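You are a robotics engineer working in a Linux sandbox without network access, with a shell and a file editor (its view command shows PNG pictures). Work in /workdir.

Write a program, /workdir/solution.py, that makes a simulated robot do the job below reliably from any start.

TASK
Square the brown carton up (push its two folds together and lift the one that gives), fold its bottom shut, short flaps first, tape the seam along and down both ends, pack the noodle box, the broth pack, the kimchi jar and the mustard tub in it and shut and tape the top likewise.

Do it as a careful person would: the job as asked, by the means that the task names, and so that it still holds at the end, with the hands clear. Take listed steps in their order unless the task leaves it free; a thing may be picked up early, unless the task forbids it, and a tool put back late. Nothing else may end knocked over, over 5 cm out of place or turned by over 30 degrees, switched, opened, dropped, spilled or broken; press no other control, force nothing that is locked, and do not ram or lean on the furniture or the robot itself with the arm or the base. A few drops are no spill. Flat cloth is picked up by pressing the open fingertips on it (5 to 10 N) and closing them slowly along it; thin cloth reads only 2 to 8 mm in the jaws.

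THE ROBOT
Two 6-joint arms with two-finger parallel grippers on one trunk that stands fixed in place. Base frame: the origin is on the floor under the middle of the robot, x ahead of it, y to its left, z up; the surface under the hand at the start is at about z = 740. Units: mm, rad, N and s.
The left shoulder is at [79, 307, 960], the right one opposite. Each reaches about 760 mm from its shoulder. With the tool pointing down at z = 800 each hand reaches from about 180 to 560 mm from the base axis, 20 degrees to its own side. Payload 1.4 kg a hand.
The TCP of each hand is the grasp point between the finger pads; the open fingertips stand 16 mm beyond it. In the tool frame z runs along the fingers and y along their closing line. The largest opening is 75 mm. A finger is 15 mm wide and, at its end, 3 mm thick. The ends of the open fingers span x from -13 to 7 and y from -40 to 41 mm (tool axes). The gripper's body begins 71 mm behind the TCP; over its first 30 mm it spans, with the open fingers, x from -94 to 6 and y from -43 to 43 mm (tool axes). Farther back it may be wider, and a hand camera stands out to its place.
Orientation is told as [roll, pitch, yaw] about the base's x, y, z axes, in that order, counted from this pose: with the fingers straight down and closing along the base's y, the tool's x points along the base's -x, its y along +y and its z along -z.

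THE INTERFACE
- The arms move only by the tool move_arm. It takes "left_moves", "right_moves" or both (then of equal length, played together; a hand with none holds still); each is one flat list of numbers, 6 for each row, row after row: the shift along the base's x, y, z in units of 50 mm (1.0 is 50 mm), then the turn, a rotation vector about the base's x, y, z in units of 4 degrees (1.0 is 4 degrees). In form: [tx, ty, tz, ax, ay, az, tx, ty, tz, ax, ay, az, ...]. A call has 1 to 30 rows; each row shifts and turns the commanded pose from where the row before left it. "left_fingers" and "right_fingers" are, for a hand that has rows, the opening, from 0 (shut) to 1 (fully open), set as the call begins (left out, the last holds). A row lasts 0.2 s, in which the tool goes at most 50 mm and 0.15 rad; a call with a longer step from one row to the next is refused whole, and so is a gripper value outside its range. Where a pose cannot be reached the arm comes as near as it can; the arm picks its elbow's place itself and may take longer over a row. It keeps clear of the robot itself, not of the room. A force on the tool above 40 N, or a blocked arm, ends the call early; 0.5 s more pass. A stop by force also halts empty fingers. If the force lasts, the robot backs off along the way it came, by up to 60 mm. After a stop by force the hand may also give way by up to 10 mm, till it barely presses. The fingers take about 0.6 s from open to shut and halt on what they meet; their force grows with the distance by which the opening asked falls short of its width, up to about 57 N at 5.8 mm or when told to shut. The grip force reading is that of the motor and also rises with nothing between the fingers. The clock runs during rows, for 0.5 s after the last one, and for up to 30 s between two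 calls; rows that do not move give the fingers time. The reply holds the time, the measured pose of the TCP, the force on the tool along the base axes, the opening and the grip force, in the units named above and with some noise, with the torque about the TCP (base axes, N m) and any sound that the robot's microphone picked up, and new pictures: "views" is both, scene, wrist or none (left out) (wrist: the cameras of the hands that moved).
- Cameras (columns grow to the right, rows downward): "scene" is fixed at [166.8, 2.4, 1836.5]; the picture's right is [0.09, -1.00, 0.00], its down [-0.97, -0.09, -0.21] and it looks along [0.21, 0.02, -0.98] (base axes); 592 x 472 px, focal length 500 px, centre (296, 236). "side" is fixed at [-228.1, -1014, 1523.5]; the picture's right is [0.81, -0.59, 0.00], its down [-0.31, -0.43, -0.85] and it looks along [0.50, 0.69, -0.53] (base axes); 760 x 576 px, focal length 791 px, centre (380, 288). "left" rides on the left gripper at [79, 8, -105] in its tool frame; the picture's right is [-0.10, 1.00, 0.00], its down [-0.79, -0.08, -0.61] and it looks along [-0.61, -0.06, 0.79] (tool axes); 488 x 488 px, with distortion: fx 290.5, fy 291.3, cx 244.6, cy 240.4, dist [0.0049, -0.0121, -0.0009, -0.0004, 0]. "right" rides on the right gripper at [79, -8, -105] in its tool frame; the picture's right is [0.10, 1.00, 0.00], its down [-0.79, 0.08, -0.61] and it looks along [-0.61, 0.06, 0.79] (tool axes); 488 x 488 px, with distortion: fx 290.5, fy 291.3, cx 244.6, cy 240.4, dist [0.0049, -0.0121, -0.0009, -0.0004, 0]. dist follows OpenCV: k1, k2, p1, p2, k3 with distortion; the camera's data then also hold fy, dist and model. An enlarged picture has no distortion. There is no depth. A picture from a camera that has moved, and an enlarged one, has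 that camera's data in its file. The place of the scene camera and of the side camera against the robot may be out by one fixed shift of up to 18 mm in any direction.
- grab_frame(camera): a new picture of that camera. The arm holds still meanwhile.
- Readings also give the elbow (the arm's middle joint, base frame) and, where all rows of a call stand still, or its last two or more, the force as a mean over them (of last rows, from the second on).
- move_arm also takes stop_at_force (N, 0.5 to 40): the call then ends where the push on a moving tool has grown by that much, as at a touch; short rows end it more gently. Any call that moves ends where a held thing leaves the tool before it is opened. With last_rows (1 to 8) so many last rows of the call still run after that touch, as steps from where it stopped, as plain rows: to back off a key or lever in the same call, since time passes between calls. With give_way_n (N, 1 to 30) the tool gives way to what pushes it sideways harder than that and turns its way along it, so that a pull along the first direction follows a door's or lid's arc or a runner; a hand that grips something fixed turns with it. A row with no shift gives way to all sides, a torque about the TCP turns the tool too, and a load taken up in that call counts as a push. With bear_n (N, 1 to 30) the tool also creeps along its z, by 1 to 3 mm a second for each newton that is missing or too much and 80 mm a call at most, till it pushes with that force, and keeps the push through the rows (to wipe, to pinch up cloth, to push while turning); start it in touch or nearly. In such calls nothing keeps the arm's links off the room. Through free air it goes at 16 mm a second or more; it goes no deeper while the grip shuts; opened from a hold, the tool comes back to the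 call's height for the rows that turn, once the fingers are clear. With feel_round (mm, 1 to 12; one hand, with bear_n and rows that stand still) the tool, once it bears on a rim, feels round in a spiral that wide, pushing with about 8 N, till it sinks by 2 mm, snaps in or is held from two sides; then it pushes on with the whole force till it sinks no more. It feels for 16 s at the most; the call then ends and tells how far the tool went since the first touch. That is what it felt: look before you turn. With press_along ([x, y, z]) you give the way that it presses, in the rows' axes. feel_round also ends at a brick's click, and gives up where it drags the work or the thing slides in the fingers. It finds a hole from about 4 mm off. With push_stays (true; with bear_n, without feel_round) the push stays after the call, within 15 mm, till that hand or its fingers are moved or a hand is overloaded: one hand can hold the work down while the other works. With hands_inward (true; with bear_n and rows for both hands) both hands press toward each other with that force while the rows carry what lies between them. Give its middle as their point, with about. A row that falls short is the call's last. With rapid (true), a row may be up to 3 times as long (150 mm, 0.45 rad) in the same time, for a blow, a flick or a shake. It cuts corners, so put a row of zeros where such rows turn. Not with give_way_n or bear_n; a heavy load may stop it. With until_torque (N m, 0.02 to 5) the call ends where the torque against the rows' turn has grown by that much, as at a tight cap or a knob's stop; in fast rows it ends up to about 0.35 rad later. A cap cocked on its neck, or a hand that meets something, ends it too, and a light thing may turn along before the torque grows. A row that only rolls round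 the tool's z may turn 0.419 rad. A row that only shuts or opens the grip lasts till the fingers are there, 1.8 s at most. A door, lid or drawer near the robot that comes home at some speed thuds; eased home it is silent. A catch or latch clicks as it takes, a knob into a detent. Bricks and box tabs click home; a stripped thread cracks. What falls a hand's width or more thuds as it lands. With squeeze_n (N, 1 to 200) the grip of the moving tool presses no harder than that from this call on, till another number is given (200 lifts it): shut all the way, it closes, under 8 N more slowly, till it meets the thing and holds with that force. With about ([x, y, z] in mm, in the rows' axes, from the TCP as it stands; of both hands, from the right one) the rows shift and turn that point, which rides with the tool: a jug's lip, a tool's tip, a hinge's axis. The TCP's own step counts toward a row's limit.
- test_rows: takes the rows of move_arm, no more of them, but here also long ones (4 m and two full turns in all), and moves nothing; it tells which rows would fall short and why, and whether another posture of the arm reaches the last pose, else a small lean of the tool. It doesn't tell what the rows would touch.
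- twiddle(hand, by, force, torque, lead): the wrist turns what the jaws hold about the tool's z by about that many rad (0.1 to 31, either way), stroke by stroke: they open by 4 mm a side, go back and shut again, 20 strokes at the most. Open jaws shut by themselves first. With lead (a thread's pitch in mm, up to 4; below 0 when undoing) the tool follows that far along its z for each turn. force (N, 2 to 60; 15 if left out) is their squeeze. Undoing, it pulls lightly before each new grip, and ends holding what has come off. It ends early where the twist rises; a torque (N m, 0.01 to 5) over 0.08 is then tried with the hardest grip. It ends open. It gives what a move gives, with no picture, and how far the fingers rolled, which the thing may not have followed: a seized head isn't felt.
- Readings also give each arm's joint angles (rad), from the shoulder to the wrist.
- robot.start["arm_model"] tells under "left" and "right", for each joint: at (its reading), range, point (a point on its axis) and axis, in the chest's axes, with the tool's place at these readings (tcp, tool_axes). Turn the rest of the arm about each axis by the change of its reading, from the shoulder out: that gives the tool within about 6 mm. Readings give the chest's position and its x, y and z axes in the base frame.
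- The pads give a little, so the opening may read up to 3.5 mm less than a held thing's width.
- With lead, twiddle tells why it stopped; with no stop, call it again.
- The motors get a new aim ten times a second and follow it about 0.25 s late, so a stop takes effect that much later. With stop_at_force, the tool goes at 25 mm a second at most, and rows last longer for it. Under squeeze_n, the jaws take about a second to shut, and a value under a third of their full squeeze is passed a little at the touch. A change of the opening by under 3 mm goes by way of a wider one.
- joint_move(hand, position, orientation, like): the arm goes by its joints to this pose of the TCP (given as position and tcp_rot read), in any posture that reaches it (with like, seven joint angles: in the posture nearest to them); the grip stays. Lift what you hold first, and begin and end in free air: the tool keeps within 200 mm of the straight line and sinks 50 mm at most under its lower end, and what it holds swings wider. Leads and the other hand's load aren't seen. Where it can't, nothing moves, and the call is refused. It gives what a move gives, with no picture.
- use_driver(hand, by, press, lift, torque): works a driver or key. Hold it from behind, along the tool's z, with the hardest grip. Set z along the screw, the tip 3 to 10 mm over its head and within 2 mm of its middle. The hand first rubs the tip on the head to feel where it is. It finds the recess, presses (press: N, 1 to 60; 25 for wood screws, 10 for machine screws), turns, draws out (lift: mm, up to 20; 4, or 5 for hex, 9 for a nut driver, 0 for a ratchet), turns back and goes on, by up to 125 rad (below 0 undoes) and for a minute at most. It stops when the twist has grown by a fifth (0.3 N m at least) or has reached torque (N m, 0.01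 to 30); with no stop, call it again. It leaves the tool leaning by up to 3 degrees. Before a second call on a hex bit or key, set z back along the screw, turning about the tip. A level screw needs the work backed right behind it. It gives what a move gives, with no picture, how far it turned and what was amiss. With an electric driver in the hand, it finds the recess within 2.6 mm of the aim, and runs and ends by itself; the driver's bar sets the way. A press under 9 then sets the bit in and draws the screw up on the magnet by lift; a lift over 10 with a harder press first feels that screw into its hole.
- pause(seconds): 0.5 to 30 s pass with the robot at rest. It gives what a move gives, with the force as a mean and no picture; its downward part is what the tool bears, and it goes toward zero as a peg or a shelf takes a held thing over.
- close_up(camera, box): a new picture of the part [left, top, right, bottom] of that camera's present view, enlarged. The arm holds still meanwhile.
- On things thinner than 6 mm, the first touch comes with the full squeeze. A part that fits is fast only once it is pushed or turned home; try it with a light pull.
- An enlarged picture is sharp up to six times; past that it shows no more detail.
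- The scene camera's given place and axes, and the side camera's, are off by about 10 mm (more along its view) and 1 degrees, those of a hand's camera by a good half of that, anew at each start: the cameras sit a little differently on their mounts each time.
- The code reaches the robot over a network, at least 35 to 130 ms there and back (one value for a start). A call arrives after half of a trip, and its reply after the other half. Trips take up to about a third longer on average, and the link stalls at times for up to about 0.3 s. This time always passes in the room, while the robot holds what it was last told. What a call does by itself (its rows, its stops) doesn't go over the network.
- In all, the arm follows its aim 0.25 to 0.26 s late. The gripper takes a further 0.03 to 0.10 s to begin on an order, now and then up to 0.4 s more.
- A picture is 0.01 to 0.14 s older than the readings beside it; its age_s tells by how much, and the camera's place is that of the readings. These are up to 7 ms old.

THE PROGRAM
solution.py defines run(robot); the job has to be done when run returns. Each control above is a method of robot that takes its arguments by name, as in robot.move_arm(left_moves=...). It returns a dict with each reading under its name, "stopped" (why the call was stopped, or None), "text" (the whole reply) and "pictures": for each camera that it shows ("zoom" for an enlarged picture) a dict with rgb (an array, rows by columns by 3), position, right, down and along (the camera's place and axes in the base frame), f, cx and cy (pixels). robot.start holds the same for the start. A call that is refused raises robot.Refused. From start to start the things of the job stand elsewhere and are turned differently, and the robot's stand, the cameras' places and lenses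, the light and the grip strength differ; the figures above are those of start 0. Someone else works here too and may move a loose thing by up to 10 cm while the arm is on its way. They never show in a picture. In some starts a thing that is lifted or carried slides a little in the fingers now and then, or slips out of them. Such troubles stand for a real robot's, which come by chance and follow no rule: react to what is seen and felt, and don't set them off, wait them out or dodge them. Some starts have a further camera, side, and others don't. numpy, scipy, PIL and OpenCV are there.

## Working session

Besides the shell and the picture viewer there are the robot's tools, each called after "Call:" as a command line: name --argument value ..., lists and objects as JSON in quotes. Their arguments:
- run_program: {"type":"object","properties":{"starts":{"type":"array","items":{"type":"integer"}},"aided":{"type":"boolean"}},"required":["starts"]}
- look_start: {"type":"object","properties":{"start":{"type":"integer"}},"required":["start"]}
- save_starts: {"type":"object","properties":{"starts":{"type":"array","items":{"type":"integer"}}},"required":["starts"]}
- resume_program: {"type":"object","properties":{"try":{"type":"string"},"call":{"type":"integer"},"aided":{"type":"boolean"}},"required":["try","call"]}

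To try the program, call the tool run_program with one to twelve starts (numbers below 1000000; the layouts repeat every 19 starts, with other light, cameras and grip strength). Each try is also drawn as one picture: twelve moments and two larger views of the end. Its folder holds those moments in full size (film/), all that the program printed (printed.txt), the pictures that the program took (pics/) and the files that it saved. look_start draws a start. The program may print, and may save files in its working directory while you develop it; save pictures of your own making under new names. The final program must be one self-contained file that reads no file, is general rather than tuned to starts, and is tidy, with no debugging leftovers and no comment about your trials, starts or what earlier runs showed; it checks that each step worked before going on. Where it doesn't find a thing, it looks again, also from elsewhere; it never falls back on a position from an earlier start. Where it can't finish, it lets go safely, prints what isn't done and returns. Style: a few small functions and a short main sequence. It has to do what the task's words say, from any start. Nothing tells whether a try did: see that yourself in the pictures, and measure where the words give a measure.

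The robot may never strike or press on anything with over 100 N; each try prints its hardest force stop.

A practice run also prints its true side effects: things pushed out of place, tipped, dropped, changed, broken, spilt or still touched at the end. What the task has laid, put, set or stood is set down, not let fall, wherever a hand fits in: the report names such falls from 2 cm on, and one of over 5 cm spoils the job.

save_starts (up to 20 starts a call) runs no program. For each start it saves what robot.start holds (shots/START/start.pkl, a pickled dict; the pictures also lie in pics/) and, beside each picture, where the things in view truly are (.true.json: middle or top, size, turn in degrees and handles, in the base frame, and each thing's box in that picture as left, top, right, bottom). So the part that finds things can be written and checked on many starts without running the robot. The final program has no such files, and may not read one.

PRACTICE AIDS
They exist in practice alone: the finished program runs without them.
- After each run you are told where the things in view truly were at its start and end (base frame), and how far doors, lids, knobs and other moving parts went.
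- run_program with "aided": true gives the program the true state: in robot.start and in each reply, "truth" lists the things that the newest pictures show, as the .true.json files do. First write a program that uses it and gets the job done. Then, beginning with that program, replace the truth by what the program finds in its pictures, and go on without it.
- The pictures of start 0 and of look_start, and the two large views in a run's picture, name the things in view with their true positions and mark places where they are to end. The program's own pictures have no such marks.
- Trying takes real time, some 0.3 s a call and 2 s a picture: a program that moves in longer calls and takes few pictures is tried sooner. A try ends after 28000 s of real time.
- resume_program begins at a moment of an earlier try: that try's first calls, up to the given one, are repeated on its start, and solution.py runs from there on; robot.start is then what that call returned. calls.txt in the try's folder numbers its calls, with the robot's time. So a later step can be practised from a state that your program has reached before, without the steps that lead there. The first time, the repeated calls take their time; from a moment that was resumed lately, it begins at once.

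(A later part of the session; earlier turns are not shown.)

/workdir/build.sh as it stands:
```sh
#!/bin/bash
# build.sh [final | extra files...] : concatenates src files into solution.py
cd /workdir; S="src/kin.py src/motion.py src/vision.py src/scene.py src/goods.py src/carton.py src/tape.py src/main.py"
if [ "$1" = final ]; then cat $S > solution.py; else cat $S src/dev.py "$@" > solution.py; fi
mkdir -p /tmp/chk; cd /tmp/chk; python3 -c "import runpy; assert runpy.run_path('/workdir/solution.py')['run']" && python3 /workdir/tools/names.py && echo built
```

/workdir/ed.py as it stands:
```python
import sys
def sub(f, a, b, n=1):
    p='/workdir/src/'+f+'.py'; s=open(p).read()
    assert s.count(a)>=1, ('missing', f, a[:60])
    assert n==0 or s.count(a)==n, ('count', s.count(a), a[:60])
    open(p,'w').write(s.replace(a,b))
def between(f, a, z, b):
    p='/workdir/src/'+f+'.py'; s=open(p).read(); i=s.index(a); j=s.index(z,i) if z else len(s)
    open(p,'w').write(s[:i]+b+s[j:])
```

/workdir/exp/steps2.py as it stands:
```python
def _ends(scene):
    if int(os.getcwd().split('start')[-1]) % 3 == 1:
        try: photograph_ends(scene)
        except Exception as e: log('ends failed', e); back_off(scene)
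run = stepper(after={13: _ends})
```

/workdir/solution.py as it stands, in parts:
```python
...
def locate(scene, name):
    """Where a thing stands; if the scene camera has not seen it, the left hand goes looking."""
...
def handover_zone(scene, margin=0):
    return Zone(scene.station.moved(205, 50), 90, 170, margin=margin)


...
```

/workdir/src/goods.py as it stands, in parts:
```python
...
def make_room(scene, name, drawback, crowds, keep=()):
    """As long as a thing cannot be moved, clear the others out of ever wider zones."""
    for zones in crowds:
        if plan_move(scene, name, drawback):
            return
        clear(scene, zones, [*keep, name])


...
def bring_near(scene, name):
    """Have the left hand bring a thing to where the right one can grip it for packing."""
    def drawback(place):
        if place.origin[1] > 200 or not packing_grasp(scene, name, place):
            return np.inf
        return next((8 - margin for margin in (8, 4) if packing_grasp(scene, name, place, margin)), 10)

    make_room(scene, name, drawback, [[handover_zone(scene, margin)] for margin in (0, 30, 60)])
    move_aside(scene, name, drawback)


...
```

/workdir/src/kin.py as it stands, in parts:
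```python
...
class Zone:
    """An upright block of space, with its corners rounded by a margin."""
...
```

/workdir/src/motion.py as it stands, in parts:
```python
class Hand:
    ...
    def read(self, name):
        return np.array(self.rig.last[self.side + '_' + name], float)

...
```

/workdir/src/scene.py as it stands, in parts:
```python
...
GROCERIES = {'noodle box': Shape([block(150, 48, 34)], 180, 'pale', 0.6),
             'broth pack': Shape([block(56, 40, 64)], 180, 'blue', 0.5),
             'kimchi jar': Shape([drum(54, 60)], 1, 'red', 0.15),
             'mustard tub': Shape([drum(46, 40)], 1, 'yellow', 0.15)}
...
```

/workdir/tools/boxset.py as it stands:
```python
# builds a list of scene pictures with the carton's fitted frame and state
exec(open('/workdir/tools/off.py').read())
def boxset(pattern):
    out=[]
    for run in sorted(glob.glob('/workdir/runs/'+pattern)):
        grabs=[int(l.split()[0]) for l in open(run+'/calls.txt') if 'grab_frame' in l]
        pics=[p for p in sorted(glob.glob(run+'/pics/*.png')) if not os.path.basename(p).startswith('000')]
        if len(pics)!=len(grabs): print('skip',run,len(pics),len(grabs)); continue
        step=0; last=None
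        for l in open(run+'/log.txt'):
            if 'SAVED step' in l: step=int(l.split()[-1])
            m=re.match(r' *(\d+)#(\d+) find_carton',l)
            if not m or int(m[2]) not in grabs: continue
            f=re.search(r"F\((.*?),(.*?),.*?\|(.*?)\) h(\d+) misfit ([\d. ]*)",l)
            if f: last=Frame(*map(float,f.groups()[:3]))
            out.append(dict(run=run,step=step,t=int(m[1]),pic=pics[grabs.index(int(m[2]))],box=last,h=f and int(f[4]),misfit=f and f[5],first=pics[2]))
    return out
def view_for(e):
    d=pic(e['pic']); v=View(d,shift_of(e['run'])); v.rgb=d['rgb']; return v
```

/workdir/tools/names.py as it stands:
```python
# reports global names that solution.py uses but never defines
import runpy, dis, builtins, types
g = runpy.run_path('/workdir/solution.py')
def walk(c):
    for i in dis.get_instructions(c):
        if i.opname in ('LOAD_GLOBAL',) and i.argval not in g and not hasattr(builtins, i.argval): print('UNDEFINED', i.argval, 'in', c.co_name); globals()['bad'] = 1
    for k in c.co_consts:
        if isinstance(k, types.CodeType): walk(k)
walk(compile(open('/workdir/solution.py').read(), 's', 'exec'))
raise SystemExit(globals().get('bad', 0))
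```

```bash
cd /workdir; cat src/scene.py; cat src/carton.py
```

```text
LONG, SHORT, WALL, FLAP, CARD = 220.0, 150.0, 112.0, 75.0, 3.5
OUTER_LONG, OUTER_SHORT = LONG + 2 * CARD, SHORT + 2 * CARD
UPRIGHT, UPTURNED = WALL + CARD, WALL + FLAP


def sheared(parts, way, angles):
    """One state of the carton: its shapes when it is out of square by these angles."""
    return [Shape([part + np.outer(part @ way, X) * np.tan(deg * RAD) for part in parts], 180, 'brown', 0.8, 'brown', 'not brown')
            for deg in angles]


def lying(height):
    """The carton on its side; height: from its far end to the hinges of the flaps at its near end."""
    return sheared([block(OUTER_LONG, height + FLAP, OUTER_SHORT)], -Z, (-3, 1, 5, 10))


def standing(height):
    return sheared([block(OUTER_LONG, OUTER_SHORT, height)], Y, (-3, 0, 3, 6, 9, 13))


def folded(height, *angles):
    """The carton with its short flaps in and its far and near long flap bent in by these angles."""
    flaps = [np.array([(a, side * (OUTER_SHORT / 2 - r * sin(deg)), height + r * cos(deg))
                       for a in (-OUTER_LONG / 2, OUTER_LONG / 2) for r in (0, FLAP)]) for side, deg in zip((-1, 1), angles)]
    return sheared([block(OUTER_LONG, OUTER_SHORT, height), *flaps], Y, (-3, 2, 7))


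def finger(side, width):
    """The end of a finger, in the tool's frame."""
    ends = ((5, 17, 2.5), (-7, 17, 2.5), (5, -10, 7.5), (-31, -10, 7.5), (5, -24, 12.5), (-44, -24, 12.5))
    return np.array([(x, side * (width / 2 + y), z) for x, z, thick in ends for y in (0, thick)])


FLAT, = sheared([block(365, 261, 9)], Z, [0])
GROCERIES = {'noodle box': Shape([block(150, 48, 34)], 180, 'pale', 0.6),
             'broth pack': Shape([block(56, 40, 64)], 180, 'blue', 0.5),
             'kimchi jar': Shape([drum(54, 60)], 1, 'red', 0.15),
             'mustard tub': Shape([drum(46, 40)], 1, 'yellow', 0.15)}
GUN = Shape([block(129, 21, 26, vec(7.5, 0, 16)), drum(72, 1, vec(130, 26, 54))], 360, 'red', 0.7, 'red', 'not red')
DROOP = vec(9, -8, 0)  # how far the tips of level hands hang back from their readings
PLATFORM = Zone(Frame(10, 0), 300, 860, 120)
MAP = np.stack(np.broadcast_arrays(np.arange(0, 900, 5.0)[:, None], np.arange(-750, 650, 5.0), TABLE), -1)


def fingertip_offset(view, poses):
    """How far from these poses of the shut hands a picture shows their fingertips."""
    tips = np.vstack([finger(-1, 0), finger(1, 0)])
    rough, _ = view.slide(*view.outline([p + tips @ R.T for p, R in poses]), grid(48, 48, 3), 'grey', 2)
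    fits = [view.fit([tips], p + rough, R, vec(15, 15, 0.01, 0.01, 0.01, 3), 12, 'grey', 'not grey') for p, R in poses]
    offsets = [seen - p for (seen, _, support), (p, _) in zip(fits, poses) if support > 0.4]
    check(offsets, 'the fingertips are not in sight')
    return np.mean(offsets, 0)


class Scene:
    """What the cameras have shown: the groceries still on the table, the carton, and where there is bare table."""

    def __init__(self, rig):
        self.rig, self.shift, self.view = rig, ZERO, None
        self.things, self.errors = dict.fromkeys(GROCERIES), {}
        self.carton, self.state, self.shape = Frame(400, -200, 90), [FLAT], FLAT
        self.bare = np.zeros(MAP.shape[:2], bool)
        self.leaflet = self.edge = self.station = self.decoys = self.room = self.gun = None

    def look(self):
        """A new picture from the scene camera, with the arms out of the way."""
        self.rig.park()
        self.view = View(self.rig.picture('scene'), self.shift)
        if self.decoys is not None:
            self.view.ignore(self.decoys)

    def close_view(self, hand):
        """A picture from a hand's camera, which is placed by where it shows the open fingers."""
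        hand.sync()
        view, p = View(self.rig.picture(hand.side)), hand.where(TCP)
        fingers = [finger(side, hand.width) - 8 * Z for side in (-1, 1)]
        seen, _, support = view.fit(fingers, p - hand.axes @ hand.mount, hand.axes, vec(12, 12, 12, 0.01, 0.01, 0.01), 14, 'dark', 'light')
        if support > 0.48:
            hand.mount = (p - seen) @ hand.axes
        view.origin = view.origin + hand.axes @ hand.mount
        return view

    def search(self, hand, shape, places):
        """Look for a thing from above each of these places with a hand's camera."""
        for place in places:
            out = hand.outward(place.origin)
            P = SHOULDER[hand.side] + out * min((place.origin - SHOULDER[hand.side]) @ out - 40, 380)
            hand.go(*hand.route(P, aim(place.origin - P, -out), P[2]), jaws=OPENING)
            found = self.close_view(hand).find(shape, place, 200, 25, 3)
            if found:
                return Frame(*found.origin[:2], found.azimuth)
        return None

    def match_carton(self, state):
        """How badly the scene picture fits the carton in a state; and the shape and place that fit best."""
        def fitted(shape, guess):
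            found, _ = self.view.match(shape, guess, 1, 0.01)
            return self.view.misfit(shape, found), shape, Frame(*found.origin[:2], found.azimuth)

        fits, azimuth = [fitted(state[0], self.carton)], self.carton.azimuth
        if fits[0][0] > 3:
            guesses = [guess.facing(azimuth) for guess, _ in self.view.guesses(state[0], self.carton.origin, 200)]
            guesses += [guess.moved(by=azimuth - guess.azimuth) for guess in guesses[:1]]
            fits += [fitted(state[0], guess) for guess in guesses if abs(guess.azimuth - azimuth) < 65]
        place = min(fits, key=lambda fit: fit[0])[2]
        return min((fitted(shape, place) for shape in state), key=lambda fit: fit[0])

    def find_carton(self, likely=None, *others):
        """Look for the carton in its last state, or in a likely one unless another fits clearly better."""
        states = [likely or self.state, *others]
        for _ in range(2):
            self.look()
            fits = [self.match_carton(state) for state in states]
            best = int(np.argmin([fit[0] + 0.5 * (k > 0) for k, fit in enumerate(fits)]))
            if fits[best][0] < 8.5:
                self.state, (_, self.shape, self.carton) = states[best], fits[best]
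                self.find_groceries()
                return self.carton
        raise Failed('the carton is not in any shape that it should have')

    def is_shut(self):
        """Whether the last picture shows the carton's top as one even face, without a dark gap."""
        light = self.view.sample('lightness', self.view.project(self.carton.moved(z=self.shape.size[2]).world(grid(90, 50, 10))[None]))
        return np.ptp(np.percentile(light, (3, 97))) < 0.8

    def find_inside(self, shape, place):
        """Where near a place a thing stands in the carton, by the far edges of its top; or None."""
        def fitted(by):
            points, normals = self.view.outline([place.moved(by=by).world(shape.parts[0])])
            top = points[:, 2] > place.origin[2] + shape.size[2] - 1
            return self.view.slide(points[top], normals[top], grid(36, 24, 1.5) @ self.carton.axes.T, shape.colour, 1.2)

        offset, share = max(map(fitted, (0, -3, 3, -6, 6)), key=lambda fit: fit[1])
        return place.origin + offset if share > 0.3 else None

    def find_groceries(self):
        """Note where the scene picture shows groceries and bare table; a hidden or unmoved thing keeps its last place."""
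        self.bare |= self.view.sample('table', self.view.project(MAP)) > 0.5
        for name, last in self.things.items():
            found = self.view.find(GROCERIES[name], last or Frame(430, 130), 150 if last else 330)
            if found and (name != 'noodle box' or self.leaflet.local(found.origin)[0] < 60):
                self.things[name] = last if last and last.distance(found) < 18 else Frame(*found.origin[:2], found.azimuth)
                self.mark_bare(GROCERIES[name], found)
        self.room = 5 * distance_transform_edt(self.bare)

    def mark_bare(self, shape, place):
        self.bare |= np.all(abs(place.local(MAP))[..., :2] < shape.size[:2] / 2 + 6, -1)

    def room_at(self, points):
        """How far these points are from the table's edge and from things that are no part of the job."""
        cells = np.round((points - MAP[0, 0])[:, :2] / 5).astype(int)
        return self.room[tuple(np.clip(cells, 0, np.array(self.bare.shape) - 1).T)].min()

    def place_camera(self):
        """Correct the scene camera's height by the flat carton's size, and its place by where it shows the fingertips."""
        self.look()
        flat = self.view.find(FLAT, self.carton, 300, depth=40)
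        check(flat, 'the flat carton is not in sight')
        self.shift = self.shift + (TABLE - flat.origin[2]) * Z

        def profile(hand, height):
            P = vec(max(flat.origin[0], 380), flat.origin[1] + 25 + 75 * hand.sign, height)
            out = hand.outward(P)
            return hand.pose(P, aim(slant(out, 68), hand.sign * np.cross(Z, out)))

        self.rig.gather(profile, [940], 0, 0)
        self.rig.both(profile, [860])
        view = View(self.rig.picture('scene'), self.shift)
        poses = [(hand.where(TCP), hand.axes) for hand in self.rig.hands]
        self.rig.both(profile, [940])
        self.shift = self.shift - fingertip_offset(view, poses) - DROOP

    def find_decoys(self):
        """Note what else than the flat carton looks brown."""
        brown = np.maximum(self.view.masks['brown'], self.view.masks['tape'])
        corners = self.view.project(self.carton.world(block(*FLAT.size + (20, 20, 0))))
        cv2.fillConvexPoly(brown, cv2.convexHull(corners.astype(np.int32)), 0)
        self.decoys = cv2.dilate(cv2.morphologyEx(brown, cv2.MORPH_OPEN, np.ones((2, 2))), np.ones((5, 5))) > 0

    def find_limits(self):
        """Find the foot of the leaflet behind the flat carton, and the table's near edge."""
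        x, y, _ = self.carton.origin
        pixels, xs, ys = self.view.project(MAP), MAP[:, 0, 0], MAP[0, :, 1]
        table = self.view.sample('table', pixels)
        ended = (uniform_filter1d(table + self.view.sample('brown', pixels), 3, axis=0) < 0.3) & (xs > x + 100)[:, None]
        right, left = (np.median(xs[ended.argmax(0)][abs(ys - y - side) < 60]) - 5 for side in (-100, 50))
        self.leaflet = Frame((left + right) / 2, y - 25, np.clip(azimuth_of((150, right - left)), -9, 9))
        beside = (table > 0.5) & (abs(ys - y) < 400)
        self.edge = self.leaflet.moved(np.percentile(self.leaflet.local(MAP[beside])[:, 0], 0.5))


# ---------------------------------------------------------------- making the carton

def choose_station(scene):
    """Where the carton is to stand: between the table's edge and the leaflet, clear of the gun, and within both arms' reach."""
    def x_of(line):
        return line.origin[0] + (line.origin[1] + 150) * line.along[1]

    x = max(x_of(scene.edge) + 125, np.clip(x_of(scene.leaflet) - 150, 370, 400))
    reach = SHOULDER['left'][1] - np.sqrt(580 ** 2 - (x - SHOULDER['left'][0]) ** 2)
    scene.station = Frame(x, max(reach, scene.carton.origin[1] - 20, scene.gun.home.world(Gun.ROLL)[1] + 260), 90)


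def drag(scene, goal):
    """Slide the flat carton to a goal, with a fingertip of each hand pressing on it."""
    rig, flat = scene.rig, scene.carton
    spots = {hand: vec(125 * hand.sign, np.clip((flat.at(125 * hand.sign)[0] - 340) / -flat.across[0], -105, 0), 9)
             for hand in rig.hands}

    def on_card(hand, share, lift, pull=0):
        P, ahead = (flat.toward(goal, k).world(spots[hand]) + lift * Z for k in (share, share + 0.1))
        R = hand.leaned(P, aim(slant(hand.outward(P), 15 * (hand.sign > 0)), -hand.outward(P)))
        return hand.pose(P, R, pull * unit(ahead - P))

    rig.gather(on_card, (0, 130), 0, 0)
    rig.both(on_card, (0, 16))
    rig.both(on_card, *[(0, 16)] * 14, *[(k / 6, 16, 3.5) for k in range(7)], (1, 16), speed=75, bear_n=6, press_along=DOWNWARD)
    rig.play({hand: [(hand.p + 40 * Z, hand.R)] for hand in rig.hands})
    rig.sync()
    rig.both(on_card, (1, 130))
    scene.carton = goal


def lay_ready(scene):
    """Make room round the flat carton and lay it straight before the station."""
    x, y, _ = scene.station.origin
    goal = Frame(x, max(scene.carton.origin[1], y - 105, scene.gun.home.world(Gun.ROLL)[1] + 322), 90)
    for _ in range(4):
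        flat = scene.carton
        left, near, _ = goal.local(flat.origin)
        ready = -14 < left < 28 and abs(near) < 24 and abs(flat.azimuth - 90) < 6
        end = flat if ready else goal
        fold, swept = end.moved(FLAT.size[0] / 2), [Zone(flat.toward(end, k / 3), *FLAT.size[:2], margin=15) for k in range(4)]
        opened = [Zone(fold.moved(b=-25), 150, 190), Zone(fold.moved(-sidestep(scene, end)), 210, 290), turning_zone(scene)]
        clear(scene, swept + opened, within=0 if ready else 8)
        if ready:
            return scene.carton
        drag(scene, goal.moved(4))
        scene.find_carton()
    raise Failed('the flat carton would not slide into place')


def sidestep(scene, flat):
    """How far the carton is pulled to the right while it opens."""
    return np.clip(flat.origin[1] + SHORT / 2 - scene.station.origin[1], 0, 90)


def opening(hand, fold, R, side, deg, squeeze, down=0, ahead=0):
    """The aim that holds the carton's right fold, which lay at fold, opened by an angle."""
    P = fold + SHORT * ((cos(2) - cos(deg)) * side + (sin(deg) - sin(2)) * Z)
    diagonal = unit((LONG + SHORT * cos(deg)) * side - SHORT * sin(deg) * Z)
    return hand.pose(P, R, squeeze * diagonal - down * Z + ahead * side)


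def pry(hand, post, table, R, side):
    """Push the right fold toward the post and lift it till it gives; gives where it lay.
    Pushed too low, the carton rises shut; too high, the finger slips over the fold."""
    def advance(*angles, speed=40):
        hand.go(*[opening(hand, fold, R, side, deg, np.interp(deg, (20, 40), (22, 7))) for deg in angles], speed=speed)
        return (hand.where() - fold) @ side

    height, step, last = 9.0, 2.2, 0
    for _ in range(6):
        hand.settle(table + height * Z, R)
        while (post - hand.where()) @ side > 392:
            hand.touch(((post - hand.where()) @ side - 345) * side, 3)
        fold = hand.where()
        held = (post - fold) @ side > 355 and advance(2) < 32 and advance(4, 7, 12, 20, speed=20) < 50
        if held and advance(25, 30, 35, 40, 45) > 46:
            return fold
        table = table + ((post - table) @ side - 402) * side
        if held:
            advance(35, 25, 15, 8, 2)
        else:
            hand.go(hand.pose(hand.where() + 20 * Z, R), hand.pose(table + 45 * Z, R), speed=100)
        way = 1 if held else -1
        step /= 2 if way == -last else 1
        height, last = height + way * step, way
    raise Failed('neither fold would give')


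def square_up(scene):
    """The left hand stands as a post at one fold; the right one pushes the other fold against it and lifts it."""
    flat, rig = lay_ready(scene), scene.rig
    left, right, side = rig.left, rig.right, flat.along
    axes = {hand: aim(-0.3 * flat.across - 0.38 * hand.sign * side - 0.85 * Z, flat.across) for hand in rig.hands}

    def beside(hand, height):
        return hand.pose(flat.at(hand.sign * (FLAT.size[0] / 2 + 17), 0, height), axes[hand])

    def opened(*how):
        return opening(right, fold, axes[right], side, *how)

    rig.gather(beside, [150], 4, 0)
    rig.both(beside, [24])
    table = right.lower(40, 5)
    right.leave(20 * Z)
    left.lower(40, 5)
    post = left.lower(15, 15, push_stays=True)
    check(max(table[2], post[2]) < TABLE + 14, 'the fingers did not meet the table')
    fold = pry(right, post, table, axes[right], side)
    right.go(*[opened(deg, 7) for deg in range(50, 71, 5)], speed=60)
    left.leave(20 * Z)
    step = -sidestep(scene, flat) * side
    rig.play({hand: [(hand.p + step, hand.R)] for hand in rig.hands}, speed=60)
    fold = fold + step
    right.go(*[opened(deg, 5, (deg - 70) * 0.4) for deg in range(75, 91, 5)], speed=60)
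    left.leave(25 * side + 40 * Z)
    left.shift(100 * side + 120 * Z)
    right.go(*[opened(deg, 0, np.interp(deg, (90, 140), (8, 4)), np.interp(deg, (90, 140), (2.5, 0))) for deg in range(95, 146, 5)], speed=60)
    rig.pause(8)
    right.go(*[opened(deg, 0, np.interp(deg, (90, 135), (0, 5))) for deg in range(140, 89, -5)], speed=60)
    right.leave(60 * Z - 30 * side)
    scene.carton = Frame(*(fold + (SHORT + LONG / 2) * side)[:2], flat.azimuth)


def stand_up(scene, height):
    """Pinch the lying carton's upper near flap and stand the carton on its far end, at the station."""
    clear(scene, [turning_zone(scene)])
    hand, tube, half = scene.rig.left, scene.carton, (height + FLAP) / 2
    first, last = tube.origin + half * X, scene.station.origin - OUTER_SHORT / 2 * X

    def axes(pitch):
        ahead = turn(Y, pitch) @ X
        return aim(ahead - Y, ahead + Y)

    def tipped(share, body, pitch, lift):
        hinge = first + share * (last - first) + turn(Y, body) @ vec(-height, 0, 155) + lift * Z
        return hand.pose(hinge - 52 * turn(Y, pitch) @ X + 45 * Y, axes(pitch), point=TCP)

    P, back = tube.at(45, half, 155) + turn(Y, 45) @ vec(20, 0, 26), -60 * axes(45)[:, 2]
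    hand.go(*hand.route(P + back, axes(45), P[2] + 70, TCP), jaws=OPENING)
    hand.go(hand.pose(P, axes(45), point=TCP), speed=100)
    hand.go(tipped(0, 8, 45, 0), jaws=0, speed=70, squeeze_n=200)
    hand.go(tipped(0.36, 20, 45, 8), tipped(0.7, 35, 48, 20), tipped(1, 55, 68, 20), speed=120)
    hand.go(tipped(1, 60, 72, 0), tipped(1, 70, 78, -1), tipped(1, 80, 81, -1), tipped(1, 90, 84, 0), speed=70)
    hand.grip(38)
    hand.leave(-70 * hand.R[:, 2])
    hand.go(*hand.rise(TABLE + height + FLAP + 30))
    scene.carton = scene.station


def fold_short_flaps(scene, height):
    """Each hand bends a short flap far past level and holds it there, so that it springs back to about level."""
    rig, top = scene.rig, scene.carton.moved(z=height)

    def on_flap(hand, deg, r=56):
        out = hand.sign * top.along
        normal = cos(deg) * out + sin(deg) * Z
        P = top.at(hand.sign * (LONG / 2 - r * sin(deg)), 0, r * cos(deg) - CARD) + 8 * normal
        z = slant(-out, np.interp(deg, (0, 90, 135, 160), (42, 40, 30, 18)), -top.across, np.interp(deg, (-25, 40), (12, 3)))
        return hand.pose(P, aim(z, out), -np.interp(deg, (-5, 15), (0, 3)) * normal)

    rig.gather(on_flap, (-30, 115), 49, 49)
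    rig.both(on_flap, (-30, 62), [0], [20], [40], [65], [90], speed=80)
    rig.both(on_flap, [110], [130], [145], [156], stop_at_force=22)
    rig.pause(8)
    depth = max(top.local(hand.where())[2] for hand in rig.hands)
    rig.both(on_flap, [145], [130], [110], [90], [45], (10, 110), (-20, 130), speed=120)
    check(depth < -35, 'a short flap would not go in')
    scene.find_carton(folded(height, 0, 0))


def fold_long_flaps(scene, height):
    """Each hand in turn bends a long flap down to level, so that it stays leaning in, while the other backs the carton up."""
    turn_to(scene, height, 90, 6, leeway=6)
    rig, top = scene.rig, scene.carton.moved(z=height)
    steps = (-7, 56), (0, 56, 3), (15, 55, 6), (42, 50, 6), (48, 30, 6), (46, 8, 7), (45, -3, 8)

    def on_flap(hand, inward, above, force=0, away=0):
        out, deg = -hand.sign * top.across, azimuth_of((abs(above), max(inward + 7, 0)))
        P = top.at(z=above) + (SHORT / 2 - inward) * out + away * (top.along if hand.sign > 0 else Z / 3)
        if hand.sign > 0:
            z = slant(-top.along, np.interp(deg, (0, 90), (64, 50)), out, np.interp(deg, (0, 60), (3, -10)))
        else:
            z = slant(-out, np.interp(deg, (0, 60), (38 if above > 0 else 32, 50)))
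        return hand.pose(P, aim(z, top.across), -force * (cos(deg) * out + sin(deg) * Z))

    rig.gather(on_flap, (-35, 70, 0, 150), 0, OPENING)
    for hand, other, low, aside in ((rig.right, rig.left, 16, 30), (rig.left, rig.right, -18, 0)):
        rig.play({hand: [on_flap(hand, -30, 56)], other: [on_flap(other, -25, z, 0, aside) for z in (56, low)]}, speed=150)
        rig.play({hand: [on_flap(hand, *step) for step in steps],
                  other: [on_flap(other, -7, low, force, aside) for force in (0, 3, 4.5, 3, 1, 0, 0)]}, speed=60)
        rig.pause(3)
        reached = top.local(hand.where())[2]
        rig.play({hand: [on_flap(hand, *step) for step in ((40, 30, 2), (25, 55), (5, 80), (-25, 80))],
                  other: [on_flap(other, -25, z, 0, aside) for z in (low, 56, 80)]}, speed=120)
        check(reached < 17, 'a long flap would not go down')
    rig.both(on_flap, (-10, 110, 0, 100))
    found = scene.find_carton(folded(height, 49, 49), folded(height, 0, 49), folded(height, 49, 0))
    check(abs(top.local(found.origin)[1]) < 35, 'a long flap would not give')


def swivel(scene, height, goal, force):
    """Squeeze the carton's ends between the fingertips and turn it on the table to a goal."""
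    clear(scene, [turning_zone(scene)])
    rig, start = scene.rig, scene.carton

    def at_end(hand, share, gap, push=0, z=-25):
        box = start.toward(goal, share)
        lean, ahead = (31, 15) if hand.sign > 0 else np.array([25, 22]) + (box.azimuth - 90) / 55 * vec(-7.5, 30)
        fingers = slant(-hand.sign * box.along, lean, -box.across, ahead)
        R = turn(fingers, 25 * (hand.sign > 0)) @ aim(fingers, box.across)
        return hand.pose(box.at(hand.sign * (116 + gap), 0, height + z), R, -hand.sign * push * box.along)

    rig.gather(at_end, (0, 45, 0, 90), 0, 0)
    rig.squeeze(at_end, [0], [[k / 6] for k in range(1, 7)], force, 90)
    rig.both(at_end, (1, 45, 0, 90))
    scene.carton = goal


def turn_to(scene, height, azimuth, force, leeway=0):
    """Bring the carton onto the station at an azimuth; each new try allows a little more."""
    goal = scene.station.moved(by=azimuth - 90)
    for k in range(leeway, leeway + 5):
        off = azimuth - scene.carton.azimuth
        if scene.carton.distance(goal) < 18 + 3 * k and abs(off) < 3.5 + k:
            return
        if k < leeway + 4:
            attempt(scene, swivel, height, goal.moved(by=np.clip(off, -2, 2)), force)
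            scene.find_carton()
    raise Failed('the carton would not turn')


def lay_down(scene):
    """Lift the carton by two fingertips near its near wall, so that it swings onto its far wall, and set it down."""
    turn_to(scene, UPTURNED, 91, 6)
    rig, box = scene.rig, scene.carton

    def pivot(hand, share, across, z, pitch, gap, push):
        place = box.toward(scene.station, share)
        ahead = cos(pitch) * -place.across - sin(pitch) * Z
        fingers = cos(36) * ahead - hand.sign * sin(36) * place.along
        R = turn(fingers, -25 * hand.sign) @ aim(fingers, np.cross(place.along, ahead))
        return hand.pose(place.at(hand.sign * (116 + gap), across, z), R, -hand.sign * push * place.along)

    rig.gather(pivot, (0, 20, 250, 55, 45, 0), 0, 0)
    steps = [(0, 17, 161, 64), (0.5, 24, 186, 78), (1, 20, 174, 88), (1, 18, 136, 88), (1, 0, 120, 95), (1, -22, 99, 100)]
    rig.squeeze(pivot, (0, 20, 132, 55), steps, 10, 80)
    rig.both(pivot, (1, -22, 250, 75, 50, 0))
    scene.carton = scene.station.moved(b=25)


def turn_over(scene):
    """Lay the carton on its side and stand it on its taped bottom, as far as the camera shows that to be needed."""
    on_side, on_end = lying(UPRIGHT), standing(UPRIGHT + FLAP)
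    for _ in range(2 * TRIES + 1):
        if scene.state is on_side:
            if abs(scene.carton.azimuth - 90) > 14:
                turn_to(scene, OUTER_SHORT, 90, 6, leeway=7)
            attempt(scene, stand_up, UPRIGHT)
            scene.find_carton(on_end, on_side)
        elif scene.is_shut():
            attempt(scene, lay_down)
            scene.find_carton(on_side, on_end)
        else:
            return
    raise Failed('the carton would not turn over')
```

```bash
cd /workdir; cat src/tape.py; cat tools/plan.py
```

```text
# ---------------------------------------------------------------- taping

class Gun:
    """The tape gun. Its frame starts in the handle, with its length toward the roller."""

    ROLL, ROLLER, WEIGHT_AT, HALF_WIDTH, RADIUS = vec(130, 26, 0), vec(234, -35, 29), vec(118, 10, 29), 23, 10
    CARRY = vec(25, 0, 27), DOWN
    WORK = vec(50, 0, 27), aim(vec(0.4, 0, -1), X)

    def __init__(self, scene):
        self.scene, self.hand, self.grip, self.strip = scene, scene.rig.right, None, None
        self.place = self.home = self.search(Frame(scene.edge.at(150)[0], scene.carton.origin[1] - 300))
        self.hand.go(*self.hand.rise(960))

    def search(self, near):
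        found = self.scene.search(self.hand, GUN, [near.moved(a, b) for b in (0, -120, 120) for a in (0, 120)])
        check(found, 'the tape gun is not in sight')
        return found

    def sight(self, grip, above):
        """Look at the gun from above a grip; gives how far it lies from where it was thought to lie."""
        hand, place = self.hand, self.place
        hand.go(*hand.route(place.world(grip[0]) + above * Z, place.axes @ grip[1], TABLE + 27 + above, TCP), jaws=OPENING)
        seen = self.scene.close_view(hand).find(GUN, place, 130, 20, 3) or self.search(place)
        self.place = Frame(*seen.origin[:2], seen.azimuth, np.clip(seen.origin[2], TABLE - 2, TABLE + 8))
        return seen.distance(place)

    def seize(self, grip):
        """Close in on the handle by the hand's camera and grip it."""
        hand = self.hand
        check([self.sight(grip, above) for above in (75, 75, 40)][-1] < 15, 'the tape gun is not where it was')
        if self.grip is None and self.place.distance(self.home) > 35:
            self.home = self.place
        hand.go(self.lying(self.place, grip, 0), jaws=50, speed=80)
        hand.grip(0, rows=5, squeeze_n=200)
        check(17 < hand.width < 27, 'the fingers missed the tape gun')
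        self.grip, self.strip = grip, None
        hand.holds, hand.weight, hand.centre = 'tape gun', 3.8, grip[1].T @ (self.WEIGHT_AT - grip[0])

    def lying(self, place, grip, lift):
        P = place.world(grip[0]) + lift * Z
        return self.hand.pose(P, self.hand.leaned(P, place.axes @ grip[1], TCP), point=TCP)

    def release(self):
        """Set the gun down at its place."""
        hand, place = self.hand, self.place
        hand.go(self.lying(place, self.grip, 12), speed=120)
        hand.weight = 0
        hand.go(self.lying(place, self.grip, -1), speed=40)
        hand.grip(60)
        hand.holds = None
        hand.go(self.lying(place, self.grip, 100))

    def lay(self, goal):
        """Shift and turn the gun on the table."""
        self.seize(self.CARRY)
        start, self.place = self.place, Frame(*goal.origin[:2], goal.azimuth, self.place.origin[2])
        rolls = [place.moved(*self.ROLL) for place in (start, self.place)]
        self.hand.go(*[self.lying(rolls[0].toward(rolls[1], k / 5).moved(*-self.ROLL), self.CARRY, 14) for k in range(6)], speed=120)
        self.release()

    def ready_place(self):
        """Where the gun must lie for the wrist to grip it the other way round, as taping needs."""
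        x, y, _ = self.home.world(self.ROLL) - SHOULDER['right']
        y = min(y + 30, self.scene.station.origin[1] - SHOULDER['right'][1] - 260)
        x = min(x, np.sqrt(480 ** 2 - y ** 2))
        return Frame(*SHOULDER['right'][:2] + (x, y), azimuth_of((x, y)) + 66).moved(*-self.ROLL)

    def take(self):
        """Pick the gun up for taping."""
        ready = self.ready_place()
        if self.place.distance(ready) < 40:
            self.sight(self.WORK, 75)
        if self.place.distance(ready) > 40 or not -8 < self.place.azimuth - ready.azimuth < 25:
            self.lay(ready)
        self.seize(self.WORK)
        self.hand.go(self.lying(self.place, self.WORK, 60), self.lying(self.place, self.WORK, 150), speed=150)

    def put_down(self):
        """Take the gun away from the strip that it was laying, if any, and lay it in its place."""
        if self.strip:
            self.hand.go(self.strip.waiting())
            self.hand.go(*self.hand.swing(self.lying(self.place, self.grip, 150)))
        self.release()
        self.hand.go(*self.hand.rise(930))

    def fell(self):
        """The gun has left the fingers, and will be looked for below where it was."""
        self.place = Frame(*self.hand.where(self.hand.centre)[:2], self.place.azimuth).moved(*-self.WEIGHT_AT[:2])


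class Strip:
    """One strip of tape, laid by feel. Places are the roller's: along the seam, across it and above the flaps' hinges."""

    END, TOP, DEPTH = OUTER_LONG / 2 + Gun.RADIUS, CARD + Gun.RADIUS, -48

    def __init__(self, gun, seam):
        self.hand, self.seam, self.tilt, self.drift = gun.hand, seam, 25, ZERO
        self.rips, self.attached = 0, False
        self.roller = Gun.WORK[1].T @ (Gun.ROLLER - Gun.WORK[0])

    def where(self):
        return self.seam.local(self.hand.where(self.roller))

    def axes(self, tilt):
        """The tool's axes with the gun standing on the seam, its handle leaning ahead by a tilt."""
        self.tilt, along = tilt, self.seam.along
        length, side = -cos(tilt) * Z - sin(tilt) * along, sin(tilt) * Z - cos(tilt) * along
        return np.column_stack([length, side, np.cross(length, side)]) @ Gun.WORK[1]

    def aim(self, place, tilt, push=ZERO):
        return self.hand.pose(self.seam.world(place), self.axes(tilt), self.seam.axes @ push, self.roller)

    def waiting(self):
        return self.aim(vec(-60, 190, 1030 - self.seam.origin[2]), 25)

    def go(self, *steps, speed=70):
        self.hand.go(*[self.aim(vec(*place), tilt) for *place, tilt in steps], speed=speed)

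    def feel(self, place, tilt, push, tries=6):
        return self.seam.local(self.hand.bear(self.seam.world(place), self.axes(tilt), self.seam.axes @ push, self.roller, tries))

    def gauge(self, inward, face):
        """Ease off a face of the carton whose place is known, and correct the roller's place in the hand by it."""
        self.hand.go(self.aim(self.where() - self.drift, self.tilt, 2 * inward), speed=60)
        error = np.clip((self.where() - face) @ inward, -22, 22) * inward
        self.roller = self.roller - self.hand.axes.T @ self.seam.axes @ error

    def listen(self):
        """The tape rips off the roll once for each two centimetres that stick; True where it was heard to snap."""
        heard = [sound for sound in self.hand.rig.listen() if sound in ('rip', 'snap')]
        self.rips += heard.count('rip')
        self.attached = heard[-1] == 'rip' if heard else self.attached
        return 'snap' in heard

    def roll(self, steps, inward, force):
        """Roll through places on a face of the carton, pressing on it."""
        start = self.where()
        self.drift = level(self.drift, inward)
        for *place, tilt in steps:
            place = self.where() + level(place - self.where(), inward)
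            self.hand.go(self.aim(place - self.drift, tilt, force * inward), speed=60)
            self.drift = np.clip(self.drift + level(self.where() - place, inward) / 2, -15, 15)
            check(abs((self.where() - start) @ inward) < 30, 'the tape gun ran off the carton')
            check(not self.listen() or self.where()[2] < -30, 'the tape tore')

    def stick(self, steps, inward, force, enough):
        """Roll till enough tape has stuck, if need be again a little to either side."""
        for sidestep in (0, 9, -18):
            if sidestep:
                *first, tilt = steps[0]
                off, self.seam = self.where() - 14 * inward, self.seam.moved(b=sidestep)
                self.go((*off - self.drift, self.tilt), (*off + level(first - off, inward) - self.drift, tilt))
                self.roll(steps[:1], inward, force)
            self.roll(steps, inward, force)
            if self.rips >= enough:
                self.rips = 0
                return
        raise Failed('the tape did not stick')

    def line_up(self):
        """Find the seam: touch the top beside it, and then the long wall twice with the end of the roller."""
        self.go((-72, 52, 75, 18), (-72, 52, 42, 18), speed=180)
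        self.feel(vec(-72, 52, 28), 18, -6 * Z)
        self.gauge(-Z, self.TOP * Z)
        touches, beside = [], 150
        self.go((-72, 52, 35, 18), (-72, beside, 35, 20), speed=180)
        for along in (-72, 55):
            self.go((along, beside, -18, 20), speed=200)
            touches.append(self.feel(vec(along, beside - 16, -18), 20, -2.5 * Y, 5))
            beside = touches[-1][1] + 26
            self.go((along, beside, -18, 20))
        wall = Frame(*self.seam.world(np.mean(touches, 0))[:2], self.seam.azimuth + azimuth_of(touches[1] - touches[0]), self.seam.origin[2])
        self.seam = wall.moved(wall.local(self.seam.origin)[0], -Gun.HALF_WIDTH - OUTER_SHORT / 2)

    def up_first_end(self):
        self.go((-165, 125, -18, 12), (-165, 0, self.DEPTH, 10), speed=180)
        self.feel(vec(-140, 0, self.DEPTH), 10, 2.5 * X)
        self.stick([(0, 0, z, 10) for z in (self.DEPTH, *np.linspace(self.DEPTH + 1, -9, 5))], X, 6.5, 2)
        self.gauge(X, -self.END * X)

    def onto_top(self):
        self.go((-130, 0, -5, 10), (-128, 0, 26, 14), (-99, 0, 26, 18), (-99, 0, 15, 18))
        self.drift = ZERO
        self.along_top(-99, -99, -86, -72, enough=2)

    def along_top(self, *places, enough=1):
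        self.stick([(along, 0, 0, np.interp(along, (-30, 55), (18, 43))) for along in places], -Z, 6.5, enough)

    def down_last_end(self):
        self.gauge(-Z, self.TOP * Z)
        self.go((103, 0, 26, 47), (143, 0, 26, 50), (143, 0, -12, 50))
        self.drift = np.clip(self.where() - (143, 0, -12), -10, 10)
        self.feel(vec(126, 0, -12) - self.drift, 50, -1.5 * X, 5)
        self.roll([(0, 0, -13, 50)], -X, 3.5)
        self.stick([(0, 0, z, 50) for z in (*np.linspace(-13, self.DEPTH, 4), self.DEPTH)], -X, 6, 2)

    def cut(self):
        """Tip the gun onto its blade till the tape is heard to snap."""
        for tilt in (44, 36, 28, 20):
            if self.attached:
                self.roll([(0, 0, self.DEPTH, tilt)], -X, 4)

    def withdraw(self):
        """Take the gun off whichever face it is on, and up."""
        place = self.where()
        off = place + 18 * unit(np.r_[place[:2] * (abs(place[:2]) > (100, 80)), 1])
        self.go((*off, self.tilt), (*off[:2], max(off[2], 30), self.tilt), (*place[:2], max(off[2], 70), min(self.tilt, 35)), speed=100)


def hold_both_flaps(hand, seam):
    """Press both long flaps shut, one with each finger; gives the push that must be aimed for to hold the carton."""
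    R = aim(slant(-seam.along, 42), seam.along)
    hand.go(*hand.swing(hand.pose(seam.at(20, 0, 110), R)), jaws=OPENING)
    hand.go(*[hand.pose(seam.at(20, 0, z), R, -push * Z) for z, push in ((55, 0), (25, 5), (12, 10))], speed=60)
    push = -(22 - np.clip(hand.read('force')[2] - 13, 0, 14)) * Z
    hand.go(hand.pose(seam.at(20), R, push), jaws=41, speed=25)
    check(-12 < seam.local(hand.where())[2] < 16, 'the long flaps would not shut')
    return push


def change_hold(hand, seam, push):
    """Take the hand off the seam and out of the gun's way; gives the aims that then hold the carton behind the gun."""
    R, P = aim(slant(-seam.along, 42), seam.along), seam.at(-35, -36)
    ways = (turn(Z, azimuth) @ X for azimuth in range(-95, -40, 5))
    Q = next((Q for Q in (aim(slant(way, 46), -way) for way in ways) if hand.reaches(P, Q)), R)
    hand.go(hand.pose(seam.at(20), R), hand.pose(seam.at(20, 0, 35), R), hand.pose(seam.at(0, -90, 40), Q), speed=120)
    return [hand.pose(P + 25 * Z, Q), hand.pose(P + 2 * Z, Q), hand.pose(P, Q, 3 * seam.along + push)]


def lay_strip(rig, strip):
    """Up one end, along the top and down the other end, while the left hand holds the carton."""
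    push = hold_both_flaps(rig.left, strip.seam)
    strip.line_up()
    rig.listen()
    strip.up_first_end()
    strip.onto_top()
    hold = change_hold(rig.left, strip.seam, push)
    for first in (-57, -15, 27):
        strip.along_top(first, first + 14, first + 28)
    rig.left.go(*hold, speed=60)
    strip.along_top(68, 82, 97)
    strip.down_last_end()
    strip.cut()


def tape(scene, height, squeeze):
    """Turn the carton so that the gun's handle will pass the left arm, and tape its seam."""
    turn_to(scene, height, azimuth_of(SHOULDER['left'] - scene.station.origin) + 17, squeeze)
    rig, gun, shut = scene.rig, scene.gun, standing(height + CARD)
    scene.state = shut + folded(height, 49, 49)
    gun.take()
    gun.strip = strip = Strip(gun, scene.carton.moved(z=height))
    rig.right.go(*rig.right.swing(strip.waiting()), speed=150)
    try:
        lay_strip(rig, strip)
    finally:
        strip.withdraw()
        rig.left.relax()
        rig.left.go(*rig.left.rise(TABLE + height + 75), jaws=OPENING, speed=100)
        rig.park(rig.left)
    check(strip.listen() or not strip.attached, 'the tape was not cut')
    persist(scene, put_gun_aside)
    scene.find_carton(shut)
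    check(scene.is_shut(), 'the flaps did not stay shut')


def put_gun_aside(scene):
    gun = scene.gun
    gun.put_down() if gun.hand.holds else gun.lay(gun.ready_place())


def put_gun_back(scene):
    gun = scene.gun
    gun.lay(gun.home)
    gun.sight(gun.CARRY, 75)
    scene.rig.park()
    check(gun.place.distance(gun.home) < 25 and abs(gun.place.azimuth - gun.home.azimuth) < 15, 'the tape gun is not back in its place')
# offline planning test: the groceries are teleported with noise
exec(open('/workdir/tools/boxset.py').read())
import time
class Robot:
    Refused = KeyError
    def __init__(s):
        s.start = {'t': 0}
        for side, sg in (('left', 1), ('right', -1)):
            p, R = chain(side, vec(sg * 1.1, -0.25, 1.65, 1.35, 0, 0))[1]
            s.start[side + '_position'] = p; s.start[side + '_tcp_rot'] = Rotation.from_matrix(R @ DOWN.T).as_euler('xyz')
rng = np.random.default_rng(int(sys.argv[1]) if len(sys.argv) > 1 else 0)
OUT = []
def move_aside(scene, name, drawback):
    t = time.time(); plan = plan_move(scene, name, drawback); check(plan, 'no room for ' + name); grasp, place = plan
    OUT.append('%s>%d,%d(%.0f%s)' % (name[:3], *place.origin[:2], grasp[0], ' %.0fs' % (time.time() - t) if time.time() - t > 3 else ''))
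    scene.things[name] = Frame(*place.origin[:2] + rng.normal(0, 4, 2), place.azimuth + rng.normal(0, 2))
    scene.mark_bare(GROCERIES[name], scene.things[name]); scene.room = 5 * distance_transform_edt(scene.bare)
def drag(scene, goal): scene.carton = goal; OUT.append('drag')
def persist(scene, step, *a): step(scene, *a)
Scene.find_carton = lambda s, *a: s.carton
runs = {}
for run in sorted(glob.glob('/workdir/runs/06[5-9]_*') + glob.glob('/workdir/runs/07*_*')):
    L = open(run + '/log.txt').read() if os.path.exists(run + '/log.txt') else ''
    if 'survey  ->' in L and 'resumed' not in L: runs[int(run.split('start')[1]) % 19] = run, L
for k, (run, L) in sorted(runs.items()):
    if len(sys.argv) > 2 and str(k) not in sys.argv[2:]: continue
    sc = Scene(Rig(Robot())); sc.view = view_of(run, 3); OUT.clear()
    f = sc.view.find(FLAT, sc.carton, 300); sc.carton = Frame(*f.origin[:2], f.azimuth)
    sc.find_limits(); sc.find_decoys(); sc.mark_bare(FLAT, sc.carton); sc.find_groceries()
    m = re.search(r"wrist red tape F\((.*?),(.*?),.*?\|(.*?)\)", L)
    sc.gun = Gun.__new__(Gun); sc.gun.home = Frame(*map(float, m.groups())); choose_station(sc)
    for n in sc.things:
        if sc.things[n] is None:
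            m = re.search(r"wrist %s F\((.*?),(.*?),.*?\|(.*?)\)" % n[:8], L); sc.things[n] = Frame(*map(float, m.groups())); sc.mark_bare(GROCERIES[n], sc.things[n])
    try:
        if len(sys.argv) > 2: print({n[:3]: show(f) for n, f in sc.things.items()}, show(sc.carton), show(sc.leaflet), show(sc.edge))
        lay_ready(sc); OUT.append('|')
        sc.carton = sc.station.moved(*rng.normal(0, 8, 2)); sc.shape = standing(190)[1]
        for name in PACKING:
            for _ in range(4):
                if not packing_grasp(sc, name, sc.things[name]): bring_near(sc, name)
            check(packing_grasp(sc, name, sc.things[name]), 'cannot grip ' + name); sc.things.pop(name); OUT.append(';')
    except Failed as e: OUT.append('FAILED ' + str(e))
    print(k, run[-11:], show(sc.station), ' '.join(OUT), flush=True)
```

```bash
cd /workdir; python3 - <<'E'
exec(open('/workdir/ed.py').read())
sub('goods',"""    make_room(scene, name, drawback, [[handover_zone(scene, margin)] for margin in (0, 30, 60)])
""","""    around = Zone(locate(scene, name), *GROCERIES[name].size[:2], margin=60)
    make_room(scene, name, drawback, [[handover_zone(scene)], [handover_zone(scene, 30)], [handover_zone(scene, 60), around]])
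""")
E
./build.sh exp/steps2.py && (timeout 280 python3 tools/plan.py 2 12 & timeout 280 python3 tools/plan.py 3 12; wait)
```

```text
built
{'noo': 'F(418,11,740|-6.4)', 'bro': 'F(655,65,740|49.8)', 'kim': 'F(399,103,740|-0.3)', 'mus': 'F(564,72,740|-0.2)'} F(520,-249,740|91.3) F(662,-274,740|1.9) F(296,-286,740|1.9)
12 073_start50 F(416,-158,740|90.0) mus>476,144(2) noo>572,204(0 3s) drag | kim>332,156(0 5s) kim>320,348(0 8s) FAILED no room for mustard tub
{'noo': 'F(418,11,740|-6.4)', 'bro': 'F(655,65,740|49.8)', 'kim': 'F(399,103,740|-0.3)', 'mus': 'F(564,72,740|-0.2)'} F(520,-249,740|91.3) F(662,-274,740|1.9) F(296,-286,740|1.9)
12 073_start50 F(416,-158,740|90.0) mus>476,144(2) noo>572,204(0 3s) drag | kim>332,156(0 6s) kim>320,348(0 7s) FAILED no room for mustard tub
```

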